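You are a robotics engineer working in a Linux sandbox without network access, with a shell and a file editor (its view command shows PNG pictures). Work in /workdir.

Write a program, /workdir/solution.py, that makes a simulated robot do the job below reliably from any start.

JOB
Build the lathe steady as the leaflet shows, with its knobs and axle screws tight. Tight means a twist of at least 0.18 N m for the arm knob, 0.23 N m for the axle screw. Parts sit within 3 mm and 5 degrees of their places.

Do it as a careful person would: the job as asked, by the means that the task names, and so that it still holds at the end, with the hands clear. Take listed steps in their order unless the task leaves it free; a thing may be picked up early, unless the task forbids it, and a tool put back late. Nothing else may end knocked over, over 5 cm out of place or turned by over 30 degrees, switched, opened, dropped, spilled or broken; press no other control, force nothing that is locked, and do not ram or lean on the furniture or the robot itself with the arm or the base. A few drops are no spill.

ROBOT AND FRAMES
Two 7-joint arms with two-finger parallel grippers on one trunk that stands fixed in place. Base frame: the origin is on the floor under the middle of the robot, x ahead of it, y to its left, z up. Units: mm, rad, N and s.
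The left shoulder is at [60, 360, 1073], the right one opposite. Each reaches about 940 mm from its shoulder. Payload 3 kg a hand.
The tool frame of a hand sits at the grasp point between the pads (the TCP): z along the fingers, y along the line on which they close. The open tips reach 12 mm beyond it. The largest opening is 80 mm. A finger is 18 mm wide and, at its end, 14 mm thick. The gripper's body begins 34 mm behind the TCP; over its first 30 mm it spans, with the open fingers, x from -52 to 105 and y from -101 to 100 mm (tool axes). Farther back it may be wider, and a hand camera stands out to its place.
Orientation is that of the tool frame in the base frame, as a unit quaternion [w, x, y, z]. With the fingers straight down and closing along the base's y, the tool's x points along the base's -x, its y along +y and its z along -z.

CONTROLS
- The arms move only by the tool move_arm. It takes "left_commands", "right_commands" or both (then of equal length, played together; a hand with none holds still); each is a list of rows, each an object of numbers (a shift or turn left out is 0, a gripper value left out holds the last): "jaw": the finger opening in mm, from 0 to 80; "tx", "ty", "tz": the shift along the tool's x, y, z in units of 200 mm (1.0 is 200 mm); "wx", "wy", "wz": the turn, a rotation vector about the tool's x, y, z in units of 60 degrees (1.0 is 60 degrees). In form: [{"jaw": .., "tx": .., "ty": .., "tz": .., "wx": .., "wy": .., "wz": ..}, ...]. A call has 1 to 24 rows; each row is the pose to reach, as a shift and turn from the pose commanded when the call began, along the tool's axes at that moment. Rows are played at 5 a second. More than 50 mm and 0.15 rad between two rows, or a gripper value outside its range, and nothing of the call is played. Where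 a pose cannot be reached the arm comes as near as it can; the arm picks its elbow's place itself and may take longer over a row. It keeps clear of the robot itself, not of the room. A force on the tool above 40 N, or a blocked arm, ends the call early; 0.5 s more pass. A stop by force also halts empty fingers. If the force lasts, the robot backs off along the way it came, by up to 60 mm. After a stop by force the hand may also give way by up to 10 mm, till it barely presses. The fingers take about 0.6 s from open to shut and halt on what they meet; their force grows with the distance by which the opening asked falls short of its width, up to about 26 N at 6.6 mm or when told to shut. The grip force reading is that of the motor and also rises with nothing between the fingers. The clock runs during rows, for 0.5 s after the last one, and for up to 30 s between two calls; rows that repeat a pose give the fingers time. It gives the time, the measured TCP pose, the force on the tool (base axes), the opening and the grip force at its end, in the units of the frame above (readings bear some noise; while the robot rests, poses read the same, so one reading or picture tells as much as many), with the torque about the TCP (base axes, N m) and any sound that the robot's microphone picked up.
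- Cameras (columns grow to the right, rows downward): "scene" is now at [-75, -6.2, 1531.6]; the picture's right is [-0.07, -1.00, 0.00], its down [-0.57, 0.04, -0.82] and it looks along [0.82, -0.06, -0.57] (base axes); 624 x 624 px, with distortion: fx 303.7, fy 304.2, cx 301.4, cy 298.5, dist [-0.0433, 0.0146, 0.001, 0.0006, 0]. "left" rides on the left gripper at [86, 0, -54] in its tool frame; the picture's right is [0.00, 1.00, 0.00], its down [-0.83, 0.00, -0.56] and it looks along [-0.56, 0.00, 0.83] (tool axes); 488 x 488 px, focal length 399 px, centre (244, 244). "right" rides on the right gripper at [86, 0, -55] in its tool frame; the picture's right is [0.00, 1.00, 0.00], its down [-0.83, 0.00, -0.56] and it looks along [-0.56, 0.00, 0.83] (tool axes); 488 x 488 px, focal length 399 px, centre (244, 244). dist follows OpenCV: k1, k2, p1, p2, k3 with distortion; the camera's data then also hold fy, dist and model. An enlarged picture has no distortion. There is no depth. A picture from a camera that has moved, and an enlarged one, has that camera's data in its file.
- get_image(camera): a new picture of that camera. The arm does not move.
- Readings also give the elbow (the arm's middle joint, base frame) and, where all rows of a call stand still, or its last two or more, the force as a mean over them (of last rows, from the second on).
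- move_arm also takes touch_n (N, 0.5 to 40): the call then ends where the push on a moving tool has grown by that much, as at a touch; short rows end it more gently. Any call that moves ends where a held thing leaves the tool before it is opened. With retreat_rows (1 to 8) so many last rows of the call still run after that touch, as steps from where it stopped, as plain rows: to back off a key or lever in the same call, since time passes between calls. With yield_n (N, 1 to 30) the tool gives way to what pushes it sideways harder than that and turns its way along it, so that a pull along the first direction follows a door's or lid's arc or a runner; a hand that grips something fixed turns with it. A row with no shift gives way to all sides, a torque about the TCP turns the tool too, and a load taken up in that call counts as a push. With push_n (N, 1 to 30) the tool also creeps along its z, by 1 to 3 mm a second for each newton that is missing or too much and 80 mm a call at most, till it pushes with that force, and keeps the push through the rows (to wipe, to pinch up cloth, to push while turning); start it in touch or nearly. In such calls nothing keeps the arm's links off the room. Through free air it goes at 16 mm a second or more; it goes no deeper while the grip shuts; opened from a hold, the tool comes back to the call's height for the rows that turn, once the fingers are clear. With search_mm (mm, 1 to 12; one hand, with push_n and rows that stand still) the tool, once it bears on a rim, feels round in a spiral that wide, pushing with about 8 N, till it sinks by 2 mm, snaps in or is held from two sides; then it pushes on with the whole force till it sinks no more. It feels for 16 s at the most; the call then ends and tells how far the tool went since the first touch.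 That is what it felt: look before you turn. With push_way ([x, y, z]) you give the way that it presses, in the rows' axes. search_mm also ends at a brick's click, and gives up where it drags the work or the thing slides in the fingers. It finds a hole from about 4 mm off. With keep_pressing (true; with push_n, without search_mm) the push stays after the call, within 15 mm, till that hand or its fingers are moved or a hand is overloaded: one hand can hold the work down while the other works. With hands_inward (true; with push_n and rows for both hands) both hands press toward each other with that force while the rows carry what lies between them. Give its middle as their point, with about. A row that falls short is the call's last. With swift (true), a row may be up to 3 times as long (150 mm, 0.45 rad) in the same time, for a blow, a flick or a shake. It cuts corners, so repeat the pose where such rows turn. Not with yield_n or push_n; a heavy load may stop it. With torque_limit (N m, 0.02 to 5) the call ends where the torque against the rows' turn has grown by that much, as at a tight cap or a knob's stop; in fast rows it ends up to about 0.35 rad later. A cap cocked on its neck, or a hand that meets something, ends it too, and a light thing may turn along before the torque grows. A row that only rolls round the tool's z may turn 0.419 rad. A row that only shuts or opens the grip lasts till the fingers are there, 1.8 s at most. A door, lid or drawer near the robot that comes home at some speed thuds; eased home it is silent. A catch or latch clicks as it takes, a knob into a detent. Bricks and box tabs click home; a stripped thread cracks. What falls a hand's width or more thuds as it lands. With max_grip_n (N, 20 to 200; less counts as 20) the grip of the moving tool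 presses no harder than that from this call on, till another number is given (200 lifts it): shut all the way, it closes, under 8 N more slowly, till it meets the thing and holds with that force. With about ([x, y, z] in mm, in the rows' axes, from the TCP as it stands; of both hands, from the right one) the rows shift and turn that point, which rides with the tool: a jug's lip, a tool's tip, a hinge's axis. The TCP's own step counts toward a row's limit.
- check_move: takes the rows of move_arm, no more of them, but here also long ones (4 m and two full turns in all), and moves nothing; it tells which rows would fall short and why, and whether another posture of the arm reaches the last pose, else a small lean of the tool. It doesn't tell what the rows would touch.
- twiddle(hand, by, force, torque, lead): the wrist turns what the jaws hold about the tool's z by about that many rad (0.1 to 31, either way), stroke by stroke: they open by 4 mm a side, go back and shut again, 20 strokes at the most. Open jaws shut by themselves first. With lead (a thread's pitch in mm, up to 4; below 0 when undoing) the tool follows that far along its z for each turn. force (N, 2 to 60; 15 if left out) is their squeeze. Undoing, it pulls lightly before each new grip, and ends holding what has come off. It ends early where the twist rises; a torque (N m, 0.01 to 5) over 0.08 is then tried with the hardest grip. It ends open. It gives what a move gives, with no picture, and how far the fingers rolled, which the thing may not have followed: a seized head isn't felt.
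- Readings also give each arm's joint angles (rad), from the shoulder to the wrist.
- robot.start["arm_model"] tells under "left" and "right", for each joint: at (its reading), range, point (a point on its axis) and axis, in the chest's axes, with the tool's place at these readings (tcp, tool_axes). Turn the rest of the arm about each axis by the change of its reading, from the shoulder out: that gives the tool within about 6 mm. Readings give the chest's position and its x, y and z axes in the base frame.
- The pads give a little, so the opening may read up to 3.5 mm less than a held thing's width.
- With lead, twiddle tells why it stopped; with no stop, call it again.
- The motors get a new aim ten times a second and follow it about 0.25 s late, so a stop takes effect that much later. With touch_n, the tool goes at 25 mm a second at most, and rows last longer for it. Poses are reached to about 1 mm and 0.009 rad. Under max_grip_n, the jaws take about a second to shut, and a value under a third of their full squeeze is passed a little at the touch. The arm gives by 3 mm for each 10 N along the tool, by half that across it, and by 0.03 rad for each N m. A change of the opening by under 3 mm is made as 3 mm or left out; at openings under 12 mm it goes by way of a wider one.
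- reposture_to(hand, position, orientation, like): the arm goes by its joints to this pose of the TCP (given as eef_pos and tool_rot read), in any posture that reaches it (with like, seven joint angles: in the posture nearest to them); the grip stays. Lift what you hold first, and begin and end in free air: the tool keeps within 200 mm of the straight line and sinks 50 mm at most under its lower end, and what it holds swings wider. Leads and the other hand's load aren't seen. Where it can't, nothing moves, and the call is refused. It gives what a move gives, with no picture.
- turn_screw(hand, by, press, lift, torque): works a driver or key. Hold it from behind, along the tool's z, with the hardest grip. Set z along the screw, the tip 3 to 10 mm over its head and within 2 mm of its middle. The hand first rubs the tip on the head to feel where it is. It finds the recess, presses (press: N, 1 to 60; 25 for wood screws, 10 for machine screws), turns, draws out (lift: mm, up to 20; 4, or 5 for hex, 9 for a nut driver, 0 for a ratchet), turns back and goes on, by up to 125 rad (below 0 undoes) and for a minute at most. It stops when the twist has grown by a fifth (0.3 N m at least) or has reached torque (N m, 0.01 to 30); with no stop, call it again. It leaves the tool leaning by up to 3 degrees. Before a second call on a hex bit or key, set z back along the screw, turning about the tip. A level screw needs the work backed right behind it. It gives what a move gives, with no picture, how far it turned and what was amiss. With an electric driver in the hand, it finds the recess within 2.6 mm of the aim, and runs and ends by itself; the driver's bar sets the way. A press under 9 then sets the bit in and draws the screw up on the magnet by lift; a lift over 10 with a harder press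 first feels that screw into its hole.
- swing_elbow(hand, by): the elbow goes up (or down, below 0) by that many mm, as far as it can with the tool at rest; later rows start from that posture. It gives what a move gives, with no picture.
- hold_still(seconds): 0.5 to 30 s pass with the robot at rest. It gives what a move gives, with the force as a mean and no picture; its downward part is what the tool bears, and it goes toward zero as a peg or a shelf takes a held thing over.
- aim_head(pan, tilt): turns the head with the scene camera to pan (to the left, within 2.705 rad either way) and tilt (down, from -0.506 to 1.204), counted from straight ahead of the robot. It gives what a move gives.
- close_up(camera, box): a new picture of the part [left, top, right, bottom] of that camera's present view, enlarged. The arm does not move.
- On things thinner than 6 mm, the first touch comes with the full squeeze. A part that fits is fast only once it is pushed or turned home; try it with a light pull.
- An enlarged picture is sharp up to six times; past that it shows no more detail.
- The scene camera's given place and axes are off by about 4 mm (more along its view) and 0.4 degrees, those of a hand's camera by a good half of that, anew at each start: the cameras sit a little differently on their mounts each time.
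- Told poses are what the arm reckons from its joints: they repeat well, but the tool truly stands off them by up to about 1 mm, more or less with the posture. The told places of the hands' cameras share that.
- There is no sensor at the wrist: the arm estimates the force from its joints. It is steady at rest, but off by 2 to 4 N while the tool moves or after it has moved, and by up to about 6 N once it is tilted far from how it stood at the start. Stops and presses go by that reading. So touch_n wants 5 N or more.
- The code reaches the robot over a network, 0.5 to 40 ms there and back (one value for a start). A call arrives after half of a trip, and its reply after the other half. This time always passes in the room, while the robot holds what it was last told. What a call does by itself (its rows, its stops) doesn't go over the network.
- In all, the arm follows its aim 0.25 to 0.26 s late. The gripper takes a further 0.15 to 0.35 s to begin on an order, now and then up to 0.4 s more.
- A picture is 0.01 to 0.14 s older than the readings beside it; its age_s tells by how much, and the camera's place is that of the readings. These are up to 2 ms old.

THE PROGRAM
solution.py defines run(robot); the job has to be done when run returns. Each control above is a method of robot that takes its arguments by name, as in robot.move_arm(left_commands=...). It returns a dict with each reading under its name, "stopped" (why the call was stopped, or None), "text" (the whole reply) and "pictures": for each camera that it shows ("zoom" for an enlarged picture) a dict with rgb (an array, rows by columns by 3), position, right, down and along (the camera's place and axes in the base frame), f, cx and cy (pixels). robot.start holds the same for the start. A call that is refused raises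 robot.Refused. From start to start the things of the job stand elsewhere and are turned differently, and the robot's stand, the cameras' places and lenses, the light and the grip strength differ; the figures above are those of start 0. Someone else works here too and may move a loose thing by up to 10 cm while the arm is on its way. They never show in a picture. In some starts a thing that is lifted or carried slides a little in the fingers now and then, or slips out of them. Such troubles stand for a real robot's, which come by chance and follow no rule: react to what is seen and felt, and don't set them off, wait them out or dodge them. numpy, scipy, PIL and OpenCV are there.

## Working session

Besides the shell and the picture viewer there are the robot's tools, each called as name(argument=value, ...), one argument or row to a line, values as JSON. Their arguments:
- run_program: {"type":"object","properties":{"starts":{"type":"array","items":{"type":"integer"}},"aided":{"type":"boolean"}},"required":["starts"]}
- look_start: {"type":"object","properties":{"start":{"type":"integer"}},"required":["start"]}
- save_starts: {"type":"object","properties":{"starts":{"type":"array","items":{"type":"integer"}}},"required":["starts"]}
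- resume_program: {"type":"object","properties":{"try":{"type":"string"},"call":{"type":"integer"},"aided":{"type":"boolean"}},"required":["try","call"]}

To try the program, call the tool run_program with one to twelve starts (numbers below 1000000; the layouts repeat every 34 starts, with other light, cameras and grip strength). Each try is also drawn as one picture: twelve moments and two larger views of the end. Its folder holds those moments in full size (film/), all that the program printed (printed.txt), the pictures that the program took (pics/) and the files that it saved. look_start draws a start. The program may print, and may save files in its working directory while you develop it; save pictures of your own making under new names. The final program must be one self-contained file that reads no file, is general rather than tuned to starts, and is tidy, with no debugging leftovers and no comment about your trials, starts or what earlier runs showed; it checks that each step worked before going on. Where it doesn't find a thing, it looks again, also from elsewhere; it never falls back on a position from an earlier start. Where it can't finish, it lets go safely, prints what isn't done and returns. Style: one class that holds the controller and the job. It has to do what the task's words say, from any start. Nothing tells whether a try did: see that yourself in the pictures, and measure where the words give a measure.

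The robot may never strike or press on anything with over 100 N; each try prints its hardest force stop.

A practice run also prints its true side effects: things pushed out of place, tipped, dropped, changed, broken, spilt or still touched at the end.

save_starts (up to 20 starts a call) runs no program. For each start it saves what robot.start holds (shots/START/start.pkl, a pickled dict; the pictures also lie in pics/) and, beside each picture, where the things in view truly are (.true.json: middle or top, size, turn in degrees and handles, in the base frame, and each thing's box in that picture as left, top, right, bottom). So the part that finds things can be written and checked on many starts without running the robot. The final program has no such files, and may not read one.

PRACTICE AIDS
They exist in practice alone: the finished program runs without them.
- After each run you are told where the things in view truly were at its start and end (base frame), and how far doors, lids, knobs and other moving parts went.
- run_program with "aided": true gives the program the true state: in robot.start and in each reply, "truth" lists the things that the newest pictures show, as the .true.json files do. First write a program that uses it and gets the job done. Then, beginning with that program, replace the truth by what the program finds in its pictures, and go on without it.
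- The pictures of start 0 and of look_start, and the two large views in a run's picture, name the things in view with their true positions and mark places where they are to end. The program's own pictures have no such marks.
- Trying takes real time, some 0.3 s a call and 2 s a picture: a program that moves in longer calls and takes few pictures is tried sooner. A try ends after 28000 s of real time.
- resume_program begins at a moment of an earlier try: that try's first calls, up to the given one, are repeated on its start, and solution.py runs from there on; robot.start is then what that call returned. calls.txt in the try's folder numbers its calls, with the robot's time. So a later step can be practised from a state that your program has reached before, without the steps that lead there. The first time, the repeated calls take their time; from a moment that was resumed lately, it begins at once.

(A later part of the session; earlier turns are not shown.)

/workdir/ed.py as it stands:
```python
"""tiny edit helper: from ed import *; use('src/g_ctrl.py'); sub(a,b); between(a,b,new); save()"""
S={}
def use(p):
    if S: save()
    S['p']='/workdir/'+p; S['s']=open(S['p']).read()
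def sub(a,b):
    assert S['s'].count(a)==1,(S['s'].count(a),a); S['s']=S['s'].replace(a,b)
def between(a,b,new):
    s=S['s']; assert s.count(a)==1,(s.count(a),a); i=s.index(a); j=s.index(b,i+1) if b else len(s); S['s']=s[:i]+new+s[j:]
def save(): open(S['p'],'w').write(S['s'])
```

View /workdir/pics/m.png

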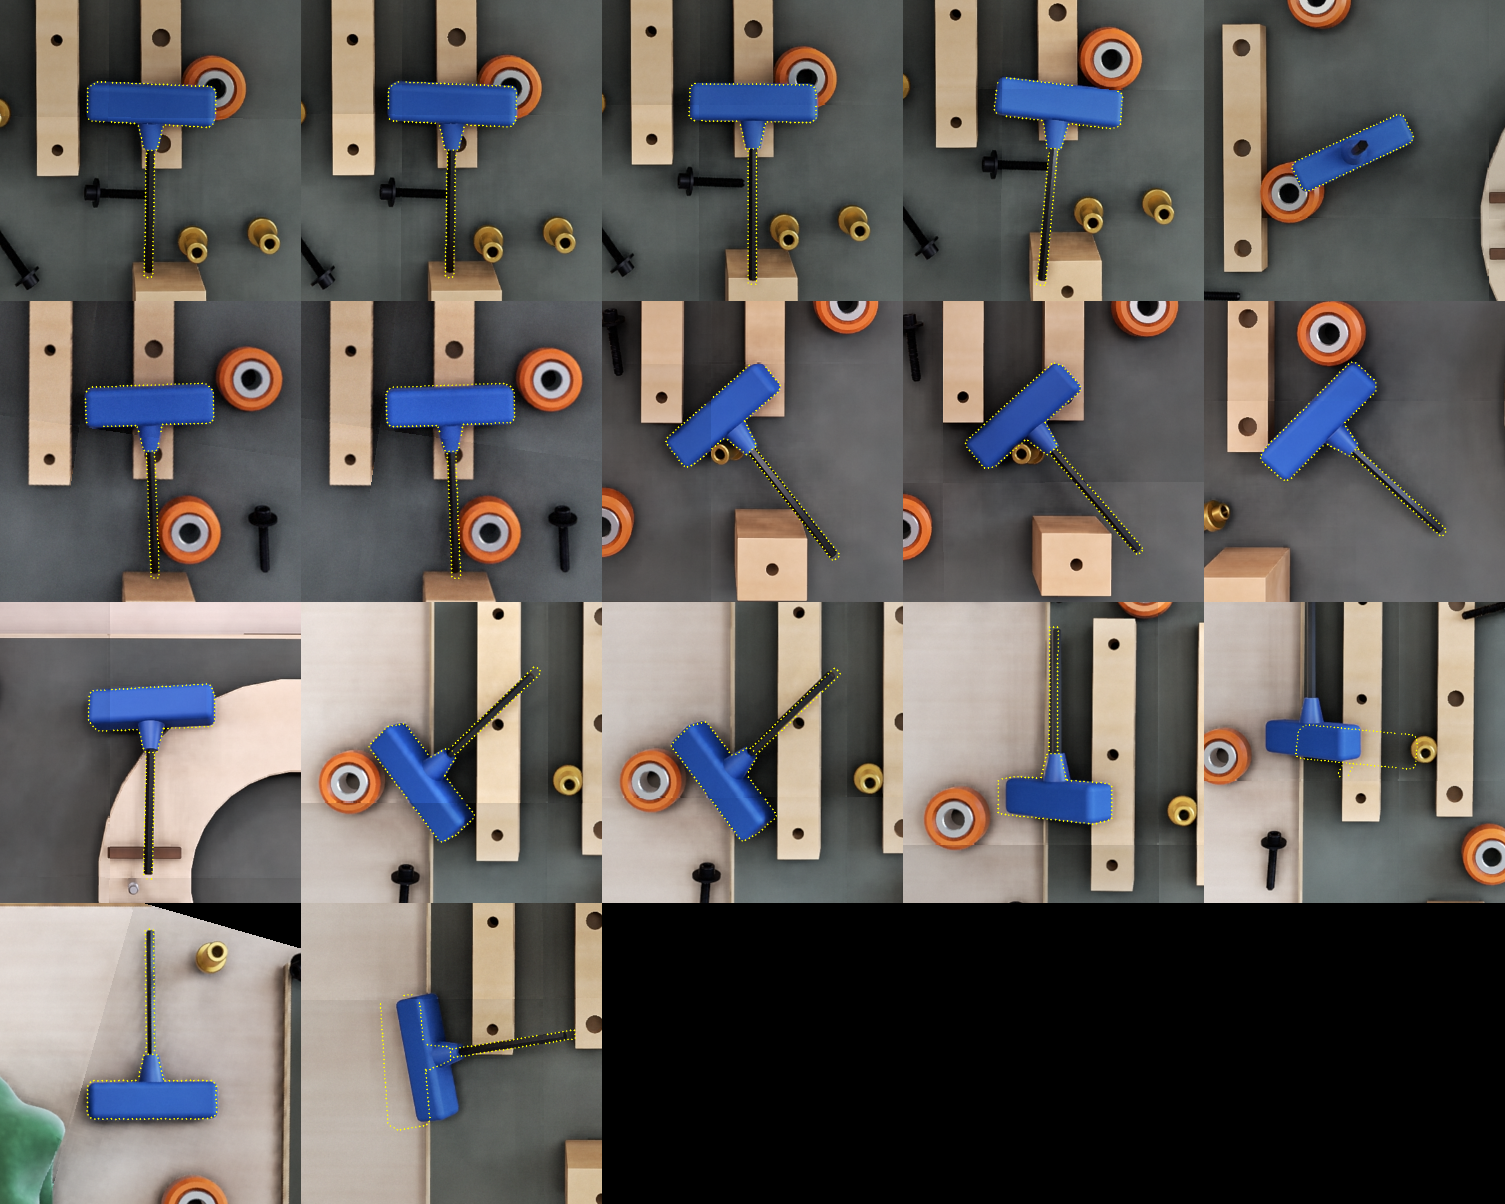

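```bash
cd /workdir; wc -l src/*.py; grep -nE '.{121,}' src/*.py; grep -n "facing" src/*.py *.py | head -20; cat mk.sh; cat mocks.sh; cat plansims.sh
```

```text
   177 src/a_geo.py
    77 src/b_models.py
   254 src/c_fit.py
   131 src/d_space.py
   335 src/e_find.py
   397 src/f_plan.py
  1132 src/g_ctrl.py
  2503 total
src/b_models.py:18:def opening(radius, z, centre=(0, 0), facing=UP):
src/b_models.py:19:    return circle(radius, z, centre), facing
src/b_models.py:52:        layer(cylinder(13, 0, 9, chamfer=0.5), marks=[opening(3.4, 8.6), opening(3.4, 0.4, facing=-UP)]),
src/b_models.py:65:              marks=[opening(6.25, 17.5), opening(6.25, 0.5, facing=-UP)]),
src/c_fit.py:82:        loops += [(points, True) for points, facing in part.marks if unit(eye - points[0]) @ facing > 0.25]
src/e_find.py:255:def facing(shots, point, kind):
src/e_find.py:281:        if all(np.hypot(*(centre - spot)[:2]) > 8 for spot in tried + sure) and facing(shots, centre, kind):
src/e_find.py:283:            thing = identify(kind, facing(shots, centre, kind), centre, rotations, ground)
src/f_plan.py:110:    Gives the y of both contacts and how far they are from facing each other: infinite if one is off its pad.
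src/f_plan.py:372:                    marks=[(apply(frame, points), frame[:3, :3] @ facing) for points, facing in part.marks])
src/g_ctrl.py:275:                shots = facing(tiles, centre_of(thing), thing.kind)
det.py:11:    c=centre_of(t); s=min(facing(S.tiles,c),key=lambda s:np.abs(project(s,c)-244).max()); p=project(s,c); r=(75 if t.kind in BARS else 32)*scale_at(s,c)
solution.py:195:def opening(radius, z, centre=(0, 0), facing=UP):
solution.py:196:    return circle(radius, z, centre), facing
solution.py:229:        layer(cylinder(13, 0, 9, chamfer=0.5), marks=[opening(3.4, 8.6), opening(3.4, 0.4, facing=-UP)]),
solution.py:242:              marks=[opening(6.25, 17.5), opening(6.25, 0.5, facing=-UP)]),
solution.py:336:        loops += [(points, True) for points, facing in part.marks if unit(eye - points[0]) @ facing > 0.25]
solution.py:892:def facing(shots, point):
solution.py:917:        if all(np.hypot(*(centre - spot)[:2]) > 8 for spot in tried + sure) and facing(shots, centre):
solution.py:919:            thing = identify(kind, facing(shots, centre), centre, rotations, ground)
cat src/[a-g]_*.py devtail.py $1 > solution.py
export OMP_NUM_THREADS=1
echo "$@" | tr ' ' '\n' | xargs -P2 -I{} sh -c 'timeout 500 python3 mock.py {} > /tmp/o{}.txt 2>&1'
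for n in "$@"; do echo "== $n relays $(grep -c 'idx None' /tmp/mock$n/log.txt)"; grep -E "MOCK (COL|UNR)|!!|END|Trace|Error" /tmp/mock$n/log.txt | cut -c1-200 | awk "!s[\$1]++" | head -${MAXL:-6}; tail -3 /tmp/o$n.txt | grep -v -E "Setback|built|Not done|Giving"; done
export OMP_NUM_THREADS=1
for n in "$@"; do echo gen/$n.pkl; done | xargs -P2 -n3 python3 plansim.py 2>&1
```

```bash
cd /workdir; diff -r /tmp/src_pre src
```

```text
diff -r /tmp/src_pre/b_models.py src/b_models.py
5c5
< BOARD_TOP, KEY_BLOCK, KEY_DEPTH = 9.0, np.array([110.0, -290.0, 45.0]), 43.0
---
> BOARD_TOP, KEY_BLOCK, KEY_DEPTH, KEY_HANDLE = 9.0, np.array([110.0, -290.0, 45.0]), 43.0, 103.0
diff -r /tmp/src_pre/c_fit.py src/c_fit.py
151c151,152
<     shifts, span, guesses = np.array(list(product(grid, grid, [0]))), normals[few] * 2.5 * scale_at(shot, frame[:3, 3]), []
---
>     shifts, guesses = np.array(list(product(grid, grid, [0]))), []
>     span = normals[few] * 2.5 * scale_at(shot, frame[:3, 3])
247c248,249
<                                for frame, points, pixels, normals, weights in sets] + [change[:3] / 6, change[3:6] / 12])
---
>                                for frame, points, pixels, normals, weights in sets]
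>                               + [change[:3] / 6, change[3:6] / 12])
diff -r /tmp/src_pre/d_space.py src/d_space.py
10c10
<     """Shoulder-to-wrist distance, wrist bend, last joint's angle and forearm twist for tool poses, with the elbow up."""
---
>     """Shoulder-to-wrist distance, wrist bend, last joint's angle and forearm twist at tool poses, elbow up."""
71c71,72
<     rows = np.maximum(np.linalg.norm(steps[:, :3, 3], axis=1) / 44, np.linalg.norm(steps[:, :3, :3], axis=(1, 2)) / 0.18)
---
>     rows = np.maximum(np.linalg.norm(steps[:, :3, 3], axis=1) / 44,
>                       np.linalg.norm(steps[:, :3, :3], axis=(1, 2)) / 0.18)
90c91,92
<     points = points[(points[:, 2] > 4) | (np.abs(points[:, 0]) > 8.9) & ((points[:, 1] == 0) | (points[:, 1] == points[:, 1].max()))]
---
>     corners = (np.abs(points[:, 0]) > 8.9) & ((points[:, 1] == 0) | (points[:, 1] == points[:, 1].max()))
>     points = points[(points[:, 2] > 4) | corners]
diff -r /tmp/src_pre/e_find.py src/e_find.py
34c34
<               "axle": [0, 99], "screw": [80], "key": [86]}
---
>               "axle": [0, 99], "screw": [80], "key": [86, 180]}
63,64c63,66
<         return ramp(warmth, 0.2, 0.32) * (0.5 + 0.5 * ramp((green - 0.03 * warmth) * (1 if kind == "foot" else -1), -0.02, 0.02))
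<     return ramp(warmth, 0.3, 0.55) * (0.2 + 0.8 * ramp((green - 0.13 * warmth) * (1 if kind == "axle" else -1), -0.03, 0.03))
---
>         yellow = (green - 0.03 * warmth) * (1 if kind == "foot" else -1)
>         return ramp(warmth, 0.2, 0.32) * (0.5 + 0.5 * ramp(yellow, -0.02, 0.02))
>     yellow = (green - 0.13 * warmth) * (1 if kind == "axle" else -1)
>     return ramp(warmth, 0.3, 0.55) * (0.2 + 0.8 * ramp(yellow, -0.03, 0.03))
71c73,74
<     shares = [likeness(kind, sample(shot.tones, project(shot, points)[None])[0][in_sight(shot, points)]) for shot in shots]
---
>     shares = [likeness(kind, sample(shot.tones, project(shot, points)[None])[0][in_sight(shot, points)])
>               for shot in shots]
131c134
<         span = 360 if tilt % 180 or kind in BARS else 60 if kind == "knob" else 1
---
>         span = 360 if tilt % 180 or kind in BARS else {"knob": 60, "key": 180}.get(kind, 1)
153,154c156,160
< def examine(kind, shots, frame, ground, reach):
<     """Fits a loose part near a pose, as lying flat and as leaning, and gives the likelier with its merit."""
---
> def examine(kind, shots, frame, ground, reach, known=False):
>     """Fits a loose part near a pose, as lying flat and as leaning, and gives the likelier with its merit.
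> 
>     A part that is known to be there passes on a clear outline alone, since the hand's shadow can spoil its colour.
>     """
158,159c164,166
<         first.pose = max(first.pose, flipped(first.pose, shape.solids[1].frame[2, 3]), key=lambda side: bush_evidence(shots, side))
<     things = [Bag(kind=kind, pose=first.pose, flat=False, merit=0.0)]
---
>         sides = first.pose, flipped(first.pose, shape.solids[1].frame[2, 3])
>         first.pose = max(sides, key=lambda side: bush_evidence(shots, side))
>     things = [Bag(kind=kind, pose=first.pose, flat=False, merit=0.0, seen=0)]
163c170,171
<         merit = found.match * min(1.0, found.seen / 25) * ramp(colour_share(kind, shots, found.pose), 0.05, 0.5)
---
>         colour = max(ramp(colour_share(kind, shots, found.pose), 0.05, 0.5), 0.85 * (known and found.match > 0.75))
>         merit = found.match * min(1.0, found.seen / 25) * colour
165c173
<         things.append(Bag(kind=kind, pose=found.pose, flat=flat, merit=float(merit)))
---
>         things.append(Bag(kind=kind, pose=found.pose, flat=flat, merit=float(merit), seen=found.seen))
172,173c180,182
<         fits = [examine(kind, shots, lowered(kind, frame, ground), ground, 10 if kind in BARS else 6) for frame in frames]
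<         return max([*rivals, *fits], key=lambda thing: thing.merit)
---
>         fits = [examine(kind, shots, lowered(kind, frame, ground), ground, 10 if kind in BARS else 6)
>                 for frame in frames]
>         return max([*rivals, *fits], key=lambda thing: thing.merit * (thing.seen if kind == "key" else 1))
176,178c185,193
<     if kind in (*BARS, "screw") and 0.2 < thing.merit < 0.9:
<         length = thing.pose[:3, 2] * 8 if kind == "screw" else thing.pose[:3, 0] * 14
<         thing = best([shifted(thing.pose, length * steps) for steps in (-2, -1, 1, 2)], thing)
---
>     for _ in range(2 if kind in BARS else kind == "screw"):  # a long part also fits fairly well if shifted lengthwise
>         if 0.2 < thing.merit < 0.9:
>             length = thing.pose[:3, 2] * 8 if kind == "screw" else thing.pose[:3, 0] * 12
>             thing = best([shifted(thing.pose, length * steps) for steps in (-2, -1, 0, 1, 2)], thing)
>     if kind == "key" and colour_share(kind, shots, thing.pose) > 0.15:  # its handle fits wherever the shaft points
>         handle, yaw = apply(thing.pose, UP * KEY_HANDLE), bearing(thing.pose[:3, 0])
>         rotations = [turn(UP * yaw) @ turn([0, slope, 0]) @ turn([deg(tilt), 0, 0])
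>                      for tilt in (80, 95, 112, 180, -112, -95, -80) for slope in (0, 0.35, -0.35)]
>         return best([pose(handle - rotation @ UP * KEY_HANDLE, rotation) for rotation in rotations], thing)
181,182c196,197
<     if kind in (*BARS, "key"):
<         tips = np.array([[0.3, 0, 0], [0, 0.1, 0]] if kind in BARS else [[0.2, 0, 0], [0.4, 0, 0], [0, 0, 0.4]])
---
>     if kind in BARS:
>         tips = np.array([[0.3, 0, 0], [0, 0.1, 0]])
223c238
<     rotations = attitudes(kind, REST_TILTS[kind], 10 if kind in BARS else 15)
---
>     rotations = attitudes(kind, [180] if kind == "key" else REST_TILTS[kind], 10 if kind in BARS else 15)
235c250,251
<         yield best[peak], centre + (view.eye - centre) * lift / (view.eye - centre)[2], [rotations[i] for i in set(chosen)]
---
>         centre_seen = centre + (view.eye - centre) * lift / (view.eye - centre)[2]
>         yield best[peak], centre_seen, [rotations[index] for index in set(chosen)]
239,241c255,258
< def facing(shots, point):
<     """The shots that show some of the surroundings of a point."""
<     return [shot for shot in shots if (np.abs(project(shot, point) - shot.size / 2) < shot.size / 2 + 25).all()]
---
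> def facing(shots, point, kind):
>     """The shots that show some of a part around a point."""
>     margin = 200 if kind == "key" else 25
>     return [shot for shot in shots if (np.abs(project(shot, point) - shot.size / 2) < shot.size / 2 + margin).all()]
264c281
<         if all(np.hypot(*(centre - spot)[:2]) > 8 for spot in tried + sure) and facing(shots, centre):
---
>         if all(np.hypot(*(centre - spot)[:2]) > 8 for spot in tried + sure) and facing(shots, centre, kind):
266c283
<             thing = identify(kind, facing(shots, centre), centre, rotations, ground)
---
>             thing = identify(kind, facing(shots, centre, kind), centre, rotations, ground)
294,295c311,312
<     green = cv2.erode((view.seen & (greenness(view.tones) > 0.2) & (likeness("axle", view.tones) < 0.1)).astype(np.uint8),
<                       np.ones((5, 5), np.uint8))
---
>     green = view.seen & (greenness(view.tones) > 0.2) & (likeness("axle", view.tones) < 0.1)
>     green = cv2.erode(green.astype(np.uint8), np.ones((5, 5), np.uint8))
diff -r /tmp/src_pre/f_plan.py src/f_plan.py
14c14
<     "key": Bag(width=5.7, span=(44, 75), least=9, tcp=62.0, twins=2, tilt=100, entry=KEY_DEPTH, drop=3.0),
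---
>     "key": Bag(width=5.7, span=(44, 75), least=9, tcp=62.0, twins=2, tilt=136, entry=KEY_DEPTH, drop=3.0),
29,30c29,30
<     return Bag(part=part, tool=inverse(part), width=width, cost=cost, family=family, across=across, direct=False, rise=0.0,
<                doubt=[1.5, 0.1, 1.5, 0.01, 0.05, 0.01], reading=(max(1.5, width - 5), width + 1.2))
---
>     return Bag(part=part, tool=inverse(part), width=width, cost=cost, family=family, across=across, direct=False,
>                rise=0.0, doubt=[1.5, 0.1, 1.5, 0.01, 0.05, 0.01], reading=(max(1.5, width - 5), width + 1.2))
42c42,43
<         lengths.append(((np.abs(edge[:, 0]) < 8.3) & (edge[:, 2] > -4.5) & (edge[:, 2] < 11)).mean() * np.ptp(hold.span))
---
>         padded = (np.abs(edge[:, 0]) < 8.3) & (edge[:, 2] > -4.5) & (edge[:, 2] < 11)
>         lengths.append(padded.mean() * np.ptp(hold.span))
77c78,79
<                     grip.doubt = [1.5, 0.1, 1.5, 0.003, 0.02, 0.003] if kind in BARS else [0.3, 0.1, 2, 0.003, 0.01, 0.01]
---
>                     grip.doubt = ([1.5, 0.1, 1.5, 0.003, 0.02, 0.003] if kind in BARS
>                                   else [0.3, 0.1, 2, 0.003, 0.01, 0.01])
87c89,90
<             for tilt in (*range(45, 136, 9), *range(-135, -44, 9)) for spot in product((0, -3.5, 3.5, -6, 6), (6, 8, 9.5))]
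---
>             for tilt in (*range(45, 136, 9), *range(-135, -44, 9))
>             for spot in product((0, -3.5, 3.5, -6, 6), (6, 8, 9.5))]
93c96,97
<     return [make_grip(turn([deg(skew), 0, 0]), shape.middle, spot, shape.height, 8 + 0.2 * abs(spot[0]) + 0.2 * spot[1], (skew, 1), False)
---
>     return [make_grip(turn([deg(skew), 0, 0]), shape.middle, spot, shape.height,
>                       8 + 0.2 * abs(spot[0]) + 0.2 * spot[1], (skew, 1), False)
113c117,118
<     misses = [np.where(contacts, place, np.inf).min(2).max(0) - np.where(contacts, place, -np.inf).max(2).min(0) for place in (x, z)]
---
>     misses = [np.where(contacts, place, np.inf).min(2).max(0) - np.where(contacts, place, -np.inf).max(2).min(0)
>               for place in (x, z)]
127c132,133
<         tool = turn(UP * (bearing(outward) + deg(yaw))) @ FINGERS_DOWN @ turn([0, deg(tilt), 0]) @ turn([deg(roll), 0, 0])
---
>         tool = (turn(UP * (bearing(outward) + deg(yaw))) @ FINGERS_DOWN
>                 @ turn([0, deg(tilt), 0]) @ turn([deg(roll), 0, 0]))
134c140,141
<                 grip = make_grip(rotation, anchor + rotation[1] * (high + low) / 2, spot, np.ceil(high - low), cost, (tilt, roll), False)
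---
>                 between = anchor + rotation[1] * (high + low) / 2
>                 grip = make_grip(rotation, between, spot, np.ceil(high - low), cost, (tilt, roll), False)
154c161,162
<     grip = make_grip(FINGERS_DOWN @ turn(UP * np.pi * (frame[:3, 0] @ heading(deg(160)) > 0)), UP * KEY_GRIP, (0, 0), 20.0)
---
>     way_round = np.pi * (frame[:3, 0] @ heading(deg(160)) > 0)
>     grip = make_grip(FINGERS_DOWN @ turn(UP * way_round), UP * KEY_GRIP, (0, 0), 20.0)
160c168
<     """The tool pose for the key's frame, leaned toward the robot as far as the reach asks and by `most` degrees at most."""
---
>     """The tool pose for the key's frame, leaned toward the robot as the reach asks, by up to `most` degrees."""
162c170,171
<     tools = [turned(frame, axis * lean, apply(frame, UP * pivot)) @ inverse(part) for lean in deg(np.arange(0, most + 0.1, 0.5))]
---
>     tools = [turned(frame, axis * lean, apply(frame, UP * pivot)) @ inverse(part)
>              for lean in deg(np.arange(0, most + 0.1, 0.5))]
233c242,243
<         best.setdefault(id(grip), Bag(hand=hand, grip=grip, tool=tools[index], opening=openings[index], cost=cost[index]))
---
>         best.setdefault(id(grip),
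>                         Bag(hand=hand, grip=grip, tool=tools[index], opening=openings[index], cost=cost[index]))
297c307,308
<             cost = 3 * strain(hand, lane).max() + lean + (levels[start] - points[:, 2].min()) / 10 + np.max(bias(lane[:1]))
---
>             cost = (3 * strain(hand, lane).max() + lean + (levels[start] - points[:, 2].min()) / 10
>                     + np.max(bias(lane[:1])))
303c314
<     """Ways to draw a thing along under the shut fingertips, which press on its middle or as near to that as they reach."""
---
>     """Ways to draw a thing along under the shut fingertips, which press as near to its middle as they reach."""
311c322,323
<         lane = np.array([shifted(tool, np.r_[tool[:2, 3], top - 4] - edge + way * step) for step in np.linspace(0, length, 8)])
---
>         lane = np.array([shifted(tool, np.r_[tool[:2, 3], top - 4] - edge + way * step)
>                          for step in np.linspace(0, length, 8)])
313c325,327
<         spare = min(headroom(room[2], lane, tips).min(), headroom(room[7], lane, HAND).min()) if np.isfinite(cost) else -1
---
>         if not np.isfinite(cost):
>             continue
>         spare = min(headroom(room[2], lane, tips).min(), headroom(room[7], lane, HAND).min())
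352c366,367
<     bare = [RING_TOP + sum(MODELS[kind].height for kind in ("arm", "washer") if (kind, index) in fitted) for index in range(3)]
---
>     bare = [RING_TOP + sum(MODELS[kind].height for kind in ("arm", "washer") if (kind, index) in fitted)
>             for index in range(len(STUDS))]
379c394,395
<             away = np.linalg.norm(frame[:3, 3] - ring[:3, 3]) / 60 + abs(wrap(bearing(frame[:3, 0]) - bearing(ring[:3, 0])))
---
>             spin = wrap(bearing(frame[:3, 0]) - bearing(ring[:3, 0]))
>             away = np.linalg.norm(frame[:3, 3] - ring[:3, 3]) / 60 + abs(spin)
diff -r /tmp/src_pre/g_ctrl.py src/g_ctrl.py
13c13,14
< WIGGLE = ((1, 0), (2, 0), (2, 0), (0, 0), (-2, 0), (-2, 0), (-1, 2), (1, 2), (1, 0), (1, -2), (-1, -2), (0, 0), (0, 0), (0, 0))
---
> WIGGLE = ((1, 0), (2, 0), (2, 0), (0, 0), (-2, 0), (-2, 0), (-1, 2), (1, 2), (1, 0), (1, -2), (-1, -2),
>           (0, 0), (0, 0), (0, 0))
30c31,32
<         self.table = self.board = self.ring = self.home = self.key = self.held = self.attempt = self.unchecked = None
---
>         self.table = self.board = self.ring = self.home = self.key = None
>         self.held = self.attempt = self.taken = self.unchecked = None
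143c145,146
<         return [Bag(kind="ring", pose=ring)] + [Bag(kind=kind, pose=ring @ frame) for (kind, _), frame in self.fitted.items()]
---
>         parts = [Bag(kind=kind, pose=ring @ frame) for (kind, _), frame in self.fitted.items()]
>         return [Bag(kind="ring", pose=ring), *parts]
151c154,155
<         return build_up(self.ground(), solids_of(thing for thing in self.loose + self.stowed() if id(thing) not in skipped))
---
>         things = [thing for thing in self.loose + self.stowed() if id(thing) not in skipped]
>         return build_up(self.ground(), solids_of(things))
157,159c161,164
<         """A cost for tool poses like those that have failed."""
<         return sum(6.0 * ((np.linalg.norm((tools - flop)[:, :3, 3], axis=1) < 20)
<                           & (np.linalg.norm((tools - flop)[:, :3, :3], axis=(1, 2)) < 0.45)) for flop in self.flops)
---
>         """A cost for tool poses like one that has failed. Those like two are ruled out."""
>         count = sum((np.linalg.norm((tools - flop)[:, :3, 3], axis=1) < 20)
>                     & (np.linalg.norm((tools - flop)[:, :3, :3], axis=(1, 2)) < 0.45) for flop in self.flops)
>         return np.where(count > 1, np.inf, 6.0 * count)
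171,172c176,177
<         return Bag(frame=tool @ self.cameras[hand].frame, f=picture["f"], image=image, size=np.array(image.shape[1::-1]),
<                    centre=np.array([picture["cx"], picture["cy"]]) - 0.5, tool=tool, jaw=self.jaw(hand),
---
>         return Bag(frame=tool @ self.cameras[hand].frame, image=image, size=np.array(image.shape[1::-1]),
>                    f=picture["f"], centre=np.array([picture["cx"], picture["cy"]]) - 0.5, tool=tool, jaw=self.jaw(hand),
195c200,201
<                 self.ring = found.pose if self.board is None else shifted(found.pose, UP * (self.ring - found.pose)[2, 3])
---
>                 rise = 0.0 if self.board is None else (self.ring - found.pose)[2, 3]
>                 self.ring = shifted(found.pose, UP * rise)
226c232,233
<         return [(hand, y) for hand, y in STATIONS if any(abs(self.home[1, 3] + 12 + y - frame[1, 3]) < 190 for frame in frames)]
---
>         return [(hand, y) for hand, y in STATIONS
>                 if any(abs(self.home[1, 3] + 12 + y - frame[1, 3]) < 190 for frame in frames)]
240c247,248
<         self.table = build_up(table_heights(board), [solid for view in self.take_stock(stations) for solid in cloth_solids(view)])
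---
>         cloth = [solid for view in self.take_stock(stations) for solid in cloth_solids(view)]
>         self.table = build_up(table_heights(board), cloth)
267c275,276
<                 seen = examine(thing.kind, facing(tiles, centre_of(thing)), thing.pose, relief, 4)
---
>                 shots = facing(tiles, centre_of(thing), thing.kind)
>                 seen = examine(thing.kind, shots, thing.pose, relief, 4, thing.merit > 0.75)
274c283,284
<                 found = find_parts(kind, self.missing(kind), tiles, views, relief, known + solids_of(self.loose), self.phantoms)
---
>                 found = find_parts(kind, self.missing(kind), tiles, views, relief, known + solids_of(self.loose),
>                                    self.phantoms)
331c341,342
<         starts = [level_pose(UP * z, deg(spin)) for spin in (0, 20, 40) for z in (0, 3)] if kind == "knob" else [np.eye(4)]
---
>         guesses = product((0, 20, 40), (0, 3)) if kind == "knob" else [(0, 0)]
>         starts = [level_pose(UP * rise, deg(spin)) for spin, rise in guesses]
368c379,380
<         if in_sight(shot, apply(thing.pose, MODELS[kind].skin)).mean() < 0.3:
---
>         shown = in_sight(shot, apply(thing.pose, MODELS[kind].skin)).mean()
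>         if shown < 0.3:
371,372c383,384
<         seen = examine(kind, [shot], thing.pose, relief, 5)
<         if seen.merit < 0.6:
---
>         seen = examine(kind, [shot], thing.pose, relief, 5, thing.merit >= SURE[kind])
>         if seen.merit < (0.8 if kind in BARS else 0.6):
375c387
<         return seen
---
>         return seen if seen.merit > 0.3 or shown > 0.6 or kind in BARS else None
395,397c407,411
<         for angle, slide in product(swings, (0, 6)):
<             if best.match < (0.8 if held.kind in DISCS else 0.6):
<                 start = turned(shifted(held.part, UP * slide), [0, deg(angle), 0], UP * 5)
---
>         starts = [shifted(held.part, [slide, 0, 0]) for slide in (9, -9, 18, -18) if held.kind in BARS]
>         starts += [turned(shifted(held.part, UP * slide), [0, deg(angle), 0], UP * 5)
>                    for angle, slide in product(swings, (0, 6))]
>         for start in starts:
>             if best.match < (0.8 if held.kind in BARS + DISCS else 0.6):
421c435
<         hand, grip = stance.hand, stance.grip
---
>         hand, grip, self.taken = stance.hand, stance.grip, tool
437c451
<         """A stance made to suit a part's pose on the bench and its pose in the hand, or None if there is no room for that.
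---
>         """A stance made to suit a part's poses on the bench and in the hand, or None if there is no room for that.
510,511c524,526
<         """The ways to take a thing with one of some grips, or with none given by pinching it, for each hand that has any."""
<         frames, choices = (thing.pose[None], pinches(thing)) if choices is None else (twins(thing.kind, thing.pose), choices)
---
>         """The ways to take a thing with one of some grips or, with none given, by pinching it: by hand."""
>         frames = thing.pose[None] if choices is None else twins(thing.kind, thing.pose)
>         choices = pinches(thing) if choices is None else choices
526c541
<         """The best plan that sets a thing down, with the first of the tilts that serves, within reach of one of the hands.
---
>         """The best plan that sets a thing down within reach of one of the hands, with the first tilt that serves.
532c547,548
<         picks = {hand: varied(own) for hand, own in self.picks(thing, None if pinch else grips(thing.kind), room).items()}
---
>         picks = self.picks(thing, None if pinch else grips(thing.kind), room)
>         picks = {hand: varied(own) for hand, own in picks.items()}
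537c553,554
<             spans = [np.min([np.hypot(*(middles - SHOULDERS[hand])[:, :2].T) for hand in group], 0) for group in (picks, hands)]
---
>             spans = [np.min([np.hypot(*(middles - SHOULDERS[hand])[:, :2].T) for hand in group], 0)
>                      for group in (picks, hands)]
544c561,562
<             plan = plan_setting_down(thing.kind, picks, resting_places(thing.kind, tilt, self.board, taken, rank), room, self.bias,
---
>             rests = resting_places(thing.kind, tilt, self.board, taken, rank)
>             plan = plan_setting_down(thing.kind, picks, rests, room, self.bias,
561c579
<         """Plans for a thing that cannot be gripped: its neighbours are moved away, or it is pinched or pushed out of its corner."""
---
>         """Plans for a thing that cannot be gripped: its neighbours are moved, or it is pinched or pushed free."""
570,571c588,591
<         yield self.plan_detour(thing, REST_TILTS[thing.kind], lambda moved, room: self.pick_cost(moved, choices, room), pinch=True)
<         push = plan_push(thing, room, self.bias, lambda frame: self.pick_cost(Bag(kind=thing.kind, pose=frame), choices, room))
---
>         yield self.plan_detour(thing, REST_TILTS[thing.kind], lambda moved, room: self.pick_cost(moved, choices, room),
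>                                pinch=True)
>         push = plan_push(thing, room, self.bias,
>                          lambda frame: self.pick_cost(Bag(kind=thing.kind, pose=frame), choices, room))
577c597
<             return {index: key_stand(self.board, self.key.yaw + deg(angle)) for index, angle in enumerate((45, 60, -50))}
---
>             return dict(enumerate(key_stand(self.board, self.key.yaw + deg(angle)) for angle in (45, 60, -50)))
584c604,605
<         goals = {index: {hand: stances(hand, twins(kind, seat), grips(kind, True), room, None, self.bias) for hand in HANDS}
---
>         goals = {index: {hand: stances(hand, twins(kind, seat), grips(kind, True), room, None, self.bias)
>                          for hand in HANDS}
602c623,624
<             return self.pick_cost(thing, [grip for grip in grips(kind) if grip.across and -64 < grip.family[0] <= 0], room, hands)
---
>             choices = [grip for grip in grips(kind) if grip.across and -64 < grip.family[0] <= 0]
>             return self.pick_cost(thing, choices, room, hands)
604c626,627
<         yield cheapest(filter(None, [self.plan_detour(thing, REST_TILTS[kind][:1], mounting, hands) for thing in things]))
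---
>         detours = [self.plan_detour(thing, REST_TILTS[kind][:1], mounting, hands) for thing in things]
>         yield cheapest(filter(None, detours))
660c683
<         """Tries one spot after another till a held pin goes into its hole, which is `depth` mm deep. Gives whether it did."""
---
>         """Tries spot after spot till a held pin goes into its hole, which is `depth` deep. Gives whether it did."""
670c693
<         """Lowers the held part through the last `depth` mm of its way, feeling for the opening. Gives whether it is home."""
---
>         """Lowers the held part by the last `depth` of its way, feeling for the opening. Gives whether it is home."""
684c707
<         if kind == "arm" or height > 1.2 and kind in BARS + DISCS:  # fingertips that bear on the seat would catch as they open
---
>         if kind == "arm" or height > 1.2 and kind in BARS + DISCS:  # else the fingertips catch on the seat as they open
700c723
<         """Closes a hand around a seat, which sets a cocked part straight. Gives whether the part is then felt or seen."""
---
>         """Closes a hand around a seat, which sets a cocked part straight. Gives whether the part is felt or seen."""
724a748,749
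>         if kind == "arm" and ("knob", index) in self.fitted:  # the hand stays beside the knob
>             choices = [grip for grip in grips(kind) if not grip.family[0] and -40 < grip.tool[0, 3] < -10]
751,752c776,777
<         return (abs(self.slot_offset(index)) > 1.5 and (miss > 2.6 or not clamped) and ("axle", index) not in self.fitted
<                 and self.resets.count((index, clamped)) < (2 if clamped else 5))
---
>         return (abs(self.slot_offset(index)) > 1.5 and (miss > 2.6 or not clamped)
>                 and ("axle", index) not in self.fitted and self.resets.count((index, clamped)) < (2 if clamped else 5))
895c920,921
<             sways = [heading(row * np.pi / 3) * deg(0.8) * rounds + UP * deg(3) * np.sin(row * np.pi / 2) for row in range(18)]
---
>             sways = [heading(row * np.pi / 3) * deg(0.8) * rounds + UP * deg(3) * np.sin(row * np.pi / 2)
>                      for row in range(18)]
911c937
<         """Puts the key back into its block, turned as it was. One that has fallen is brought there by a planned stance."""
---
>         """Puts the key back into its block, turned as it was. One that has fallen comes there by a planned stance."""
913c939,940
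<         yaw = bearing((stance.tool @ stance.grip.part)[:3, 0]) if stance else bearing(self.key.pose[:3, 0]) - self.key_turn()
---
>         yaw = (bearing((stance.tool @ stance.grip.part)[:3, 0]) if stance
>                else bearing(self.key.pose[:3, 0]) - self.key_turn())
920c947
<         for _ in range(4):
---
>         for shift in (0, 4.5, -4.5, 0, 9, -9):  # the camera hardly shows how far it has swung between the pads
925c952
<             tool, up = aim(key_stand(board, yaw))
---
>             tool, up = aim(shifted(key_stand(board, yaw), heading(bearing(tool[:3, 0])) * shift))
955c982,983
<         parts = [Bag(kind=kind, pose=ring @ seat_of(kind, index, {})) for kind in ORDER for index in range(COUNTS[kind])]
---
>         parts = [Bag(kind=kind, pose=ring @ seat_of(kind, index, {}))
>                  for kind in ORDER for index in range(COUNTS[kind])]
957c985,986
<         return [thing for thing in self.standing_in(self.reserved(ring)) if self.pick_cost(thing, grips(thing.kind, True), room) > 8]
---
>         return [thing for thing in self.standing_in(self.reserved(ring))
>                 if self.pick_cost(thing, grips(thing.kind, True), room) > 8]
975c1004,1005
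<             plan = next(filter(None, (self.plan_clearing(thing, lane + self.reserved(goal)) for thing in blockers)), None)
---
>             plans = (self.plan_clearing(thing, lane + self.reserved(goal)) for thing in blockers)
>             plan = next(filter(None, plans), None)
1001c1031,1032
<         stopped = self.play(hand, [blend(start, goal, share) @ stance.grip.tool for share in np.linspace(0, 1, 16)[1:]], touch_n=25)
---
>         way = [blend(start, goal, share) @ stance.grip.tool for share in np.linspace(0, 1, 16)[1:]]
>         stopped = self.play(hand, way, touch_n=25)
1023,1024c1054
<         places = [self.ring, self.attempt, None if self.key.stowed else self.key.pose]
<         stations = self.review(*[frame for frame in places if frame is not None])
---
>         stations = self.review(*[frame for frame in (self.ring, self.attempt, self.taken) if frame is not None])
1036c1066
<         for _ in range(8):
---
>         for _ in range(14):
1040c1070
<                     self.unsure = False
---
>                 self.unsure, self.attempt = False, None
1045c1075
<                 self.flops += [] if self.attempt is None else [self.attempt]
---
>                 self.flops = [] if self.attempt is None else [*self.flops, self.attempt]
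Only in /tmp/src_pre: src
```

```bash
cd /workdir; sed -n 150,200p src/e_find.py; cat /tmp/r3.sh
```

```text
    """The frame moved along the line of sight till the part touches the ground."""
    ray = np.mean([shot.frame[:3, 3] for shot in shots], 0) - apply(frame, MODELS[kind].middle)
    frames = np.array([shifted(frame, ray / ray[2] * rise) for rise in np.arange(-14, 14.1, 1.0)])
    return lowered(kind, frames[np.abs(headroom(ground.narrow, frames, MODELS[kind].skin)).argmin()], ground)


def examine(kind, shots, frame, ground, reach, known=False):
    """Fits a loose part near a pose, as lying flat and as leaning, and gives the likelier with its merit.

    A part that is known to be there passes on a clear outline alone, since the hand's shadow can spoil its colour.
    """
    shape, tip = MODELS[kind], 0.08 if kind in BARS else 0.3
    first = fit(shots, shape.layers, frame, [reach, reach, 2, tip, tip, 0.3], reach, shape.middle, SLACK)
    if kind == "knob":  # its outline hardly tells on which side the bush is
        sides = first.pose, flipped(first.pose, shape.solids[1].frame[2, 3])
        first.pose = max(sides, key=lambda side: bush_evidence(shots, side))
    things = [Bag(kind=kind, pose=first.pose, flat=False, merit=0.0, seen=0)]
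    for flat, start in ((True, levelled(kind, first.pose)), (False, first.pose)) if first.match > 0.3 else ():
        doubt = [2, 2, 0.05, 0, 0, 0.1] if flat else [2, 2, 0.3, tip / 2, tip / 2, 0.1]
        found = fit(shots, shape.layers, grounded(kind, start, shots, ground), doubt, 2.5, shape.middle, SLACK)
        colour = max(ramp(colour_share(kind, shots, found.pose), 0.05, 0.5), 0.85 * (known and found.match > 0.75))
        merit = found.match * min(1.0, found.seen / 25) * colour
        merit -= 0.06 * (not flat) + 0.05 * min(4.0, overhang(kind, found.pose, ground))
        things.append(Bag(kind=kind, pose=found.pose, flat=flat, merit=float(merit), seen=found.seen))
    return max(things, key=lambda thing: thing.merit)


def identify(kind, shots, centre, rotations, ground):
    """The best fit of a part around a place. If no given rotation serves well, other attitudes are tried."""
    def best(frames, *rivals):
        fits = [examine(kind, shots, lowered(kind, frame, ground), ground, 10 if kind in BARS else 6)
                for frame in frames]
        return max([*rivals, *fits], key=lambda thing: thing.merit * (thing.seen if kind == "key" else 1))

    thing = best([centred(kind, centre, rotation) for rotation in rotations])
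    for _ in range(2 if kind in BARS else kind == "screw"):  # a long part also fits fairly well if shifted lengthwise
        if 0.2 < thing.merit < 0.9:
            length = thing.pose[:3, 2] * 8 if kind == "screw" else thing.pose[:3, 0] * 12
            thing = best([shifted(thing.pose, length * steps) for steps in (-2, -1, 0, 1, 2)], thing)
    if kind == "key" and colour_share(kind, shots, thing.pose) > 0.15:  # its handle fits wherever the shaft points
        handle, yaw = apply(thing.pose, UP * KEY_HANDLE), bearing(thing.pose[:3, 0])
        rotations = [turn(UP * yaw) @ turn([0, slope, 0]) @ turn([deg(tilt), 0, 0])
                     for tilt in (80, 95, 112, 180, -112, -95, -80) for slope in (0, 0.35, -0.35)]
        return best([pose(handle - rotation @ UP * KEY_HANDLE, rotation) for rotation in rotations], thing)
    if thing.flat and thing.merit > (0.85 if kind in BARS else 0.68) or colour_share(kind, shots, thing.pose) < 0.15:
        return thing
    if kind in BARS:
        tips = np.array([[0.3, 0, 0], [0, 0.1, 0]])
        return best([turned(thing.pose, thing.pose[:3, :3] @ tip, centre_of(thing)) for tip in (*tips, *-tips)], thing)
    tilts = {"screw": (55, 85, 115), "axle": (45, 80, 115), "knob": (25, 55, 90)}.get(kind, (25, 55))
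    return best([centred(kind, centre, rotation) for rotation in attitudes(kind, tilts, 45)], thing)
export OMP_NUM_THREADS=1; python3 /tmp/t3.py 0 > /tmp/a.txt 2>&1 & python3 /tmp/t3.py 1 > /tmp/b.txt 2>&1; wait; cat /tmp/a.txt /tmp/b.txt
python3 -c "
exec(open('/workdir/rep.py').read())
sheet(sum([pickle.load(open('/tmp/im%d.pkl'%i,'rb')) for i in (0,1)],[]),5)"
```

```bash
cd /workdir; cp /tmp/a.txt /tmp/a0.txt; cp /tmp/b.txt /tmp/b0.txt; cat > /tmp/e.py <<'EOF'
from ed import *
use('src/e_find.py')
sub("for tilt in (80, 95, 112, 180, -112, -95, -80) for slope in (0, 0.35, -0.35)]",
    "for tilt in (80, 95, 110, 125, 180, -125, -110, -95, -80) for slope in (0, 0.35, -0.35)]")
save()
EOF
PYTHONPATH=. python3 /tmp/e.py; ./mk.sh; cat /tmp/a0.txt /tmp/b0.txt; echo ======; time bash /tmp/r3.sh
```

```text
68 [ 788 -347  772] t90 m0.63 | [ 789 -344  773] t90 m0.79 | [ 793 -342  784] t101 m0.78 | [ 803 -346  785] t104 m0.69 | [ 701 -257  814] t166 m0.62
72 [ 782 -443  774] t90 m0.62 | [ 780 -442  774] t90 m0.62
74 [ 813 -341  780] t104 m0.53 | [ 813 -341  780] t104 m0.56 | [ 794 -267  759] t81 m0.80 | [ 691 -158  783] t105 m0.61
75 [ 707 -423  774] t107 m0.77 | [ 708 -422  775] t110 m0.73 | [ 679 -439  770] t90 m0.35 | [ 727 -405  832] t179 m0.33 | [ 629 -527  746] t86 m0.69
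79 [ 781 -460  780] t85 m0.37
======
68 [ 788 -347  772] t90 m0.63 | [ 789 -344  773] t90 m0.79 | [ 793 -342  784] t101 m0.78 | [ 802 -346  787] t104 m0.76 | [ 701 -257  814] t166 m0.62
72 [ 782 -443  774] t90 m0.62 | [ 780 -442  774] t90 m0.62
74 [ 813 -341  780] t104 m0.54 | [ 813 -341  780] t104 m0.56 | [ 794 -267  759] t81 m0.80 | [ 691 -158  783] t105 m0.61
75 [ 707 -423  774] t107 m0.77 | [ 708 -422  775] t110 m0.72 | [ 679 -439  770] t90 m0.35 | [ 727 -405  832] t179 m0.33 | [ 629 -527  746] t86 m0.69
79 
real	4m24.963s
user	7m25.554s
sys	0m0.464s
```

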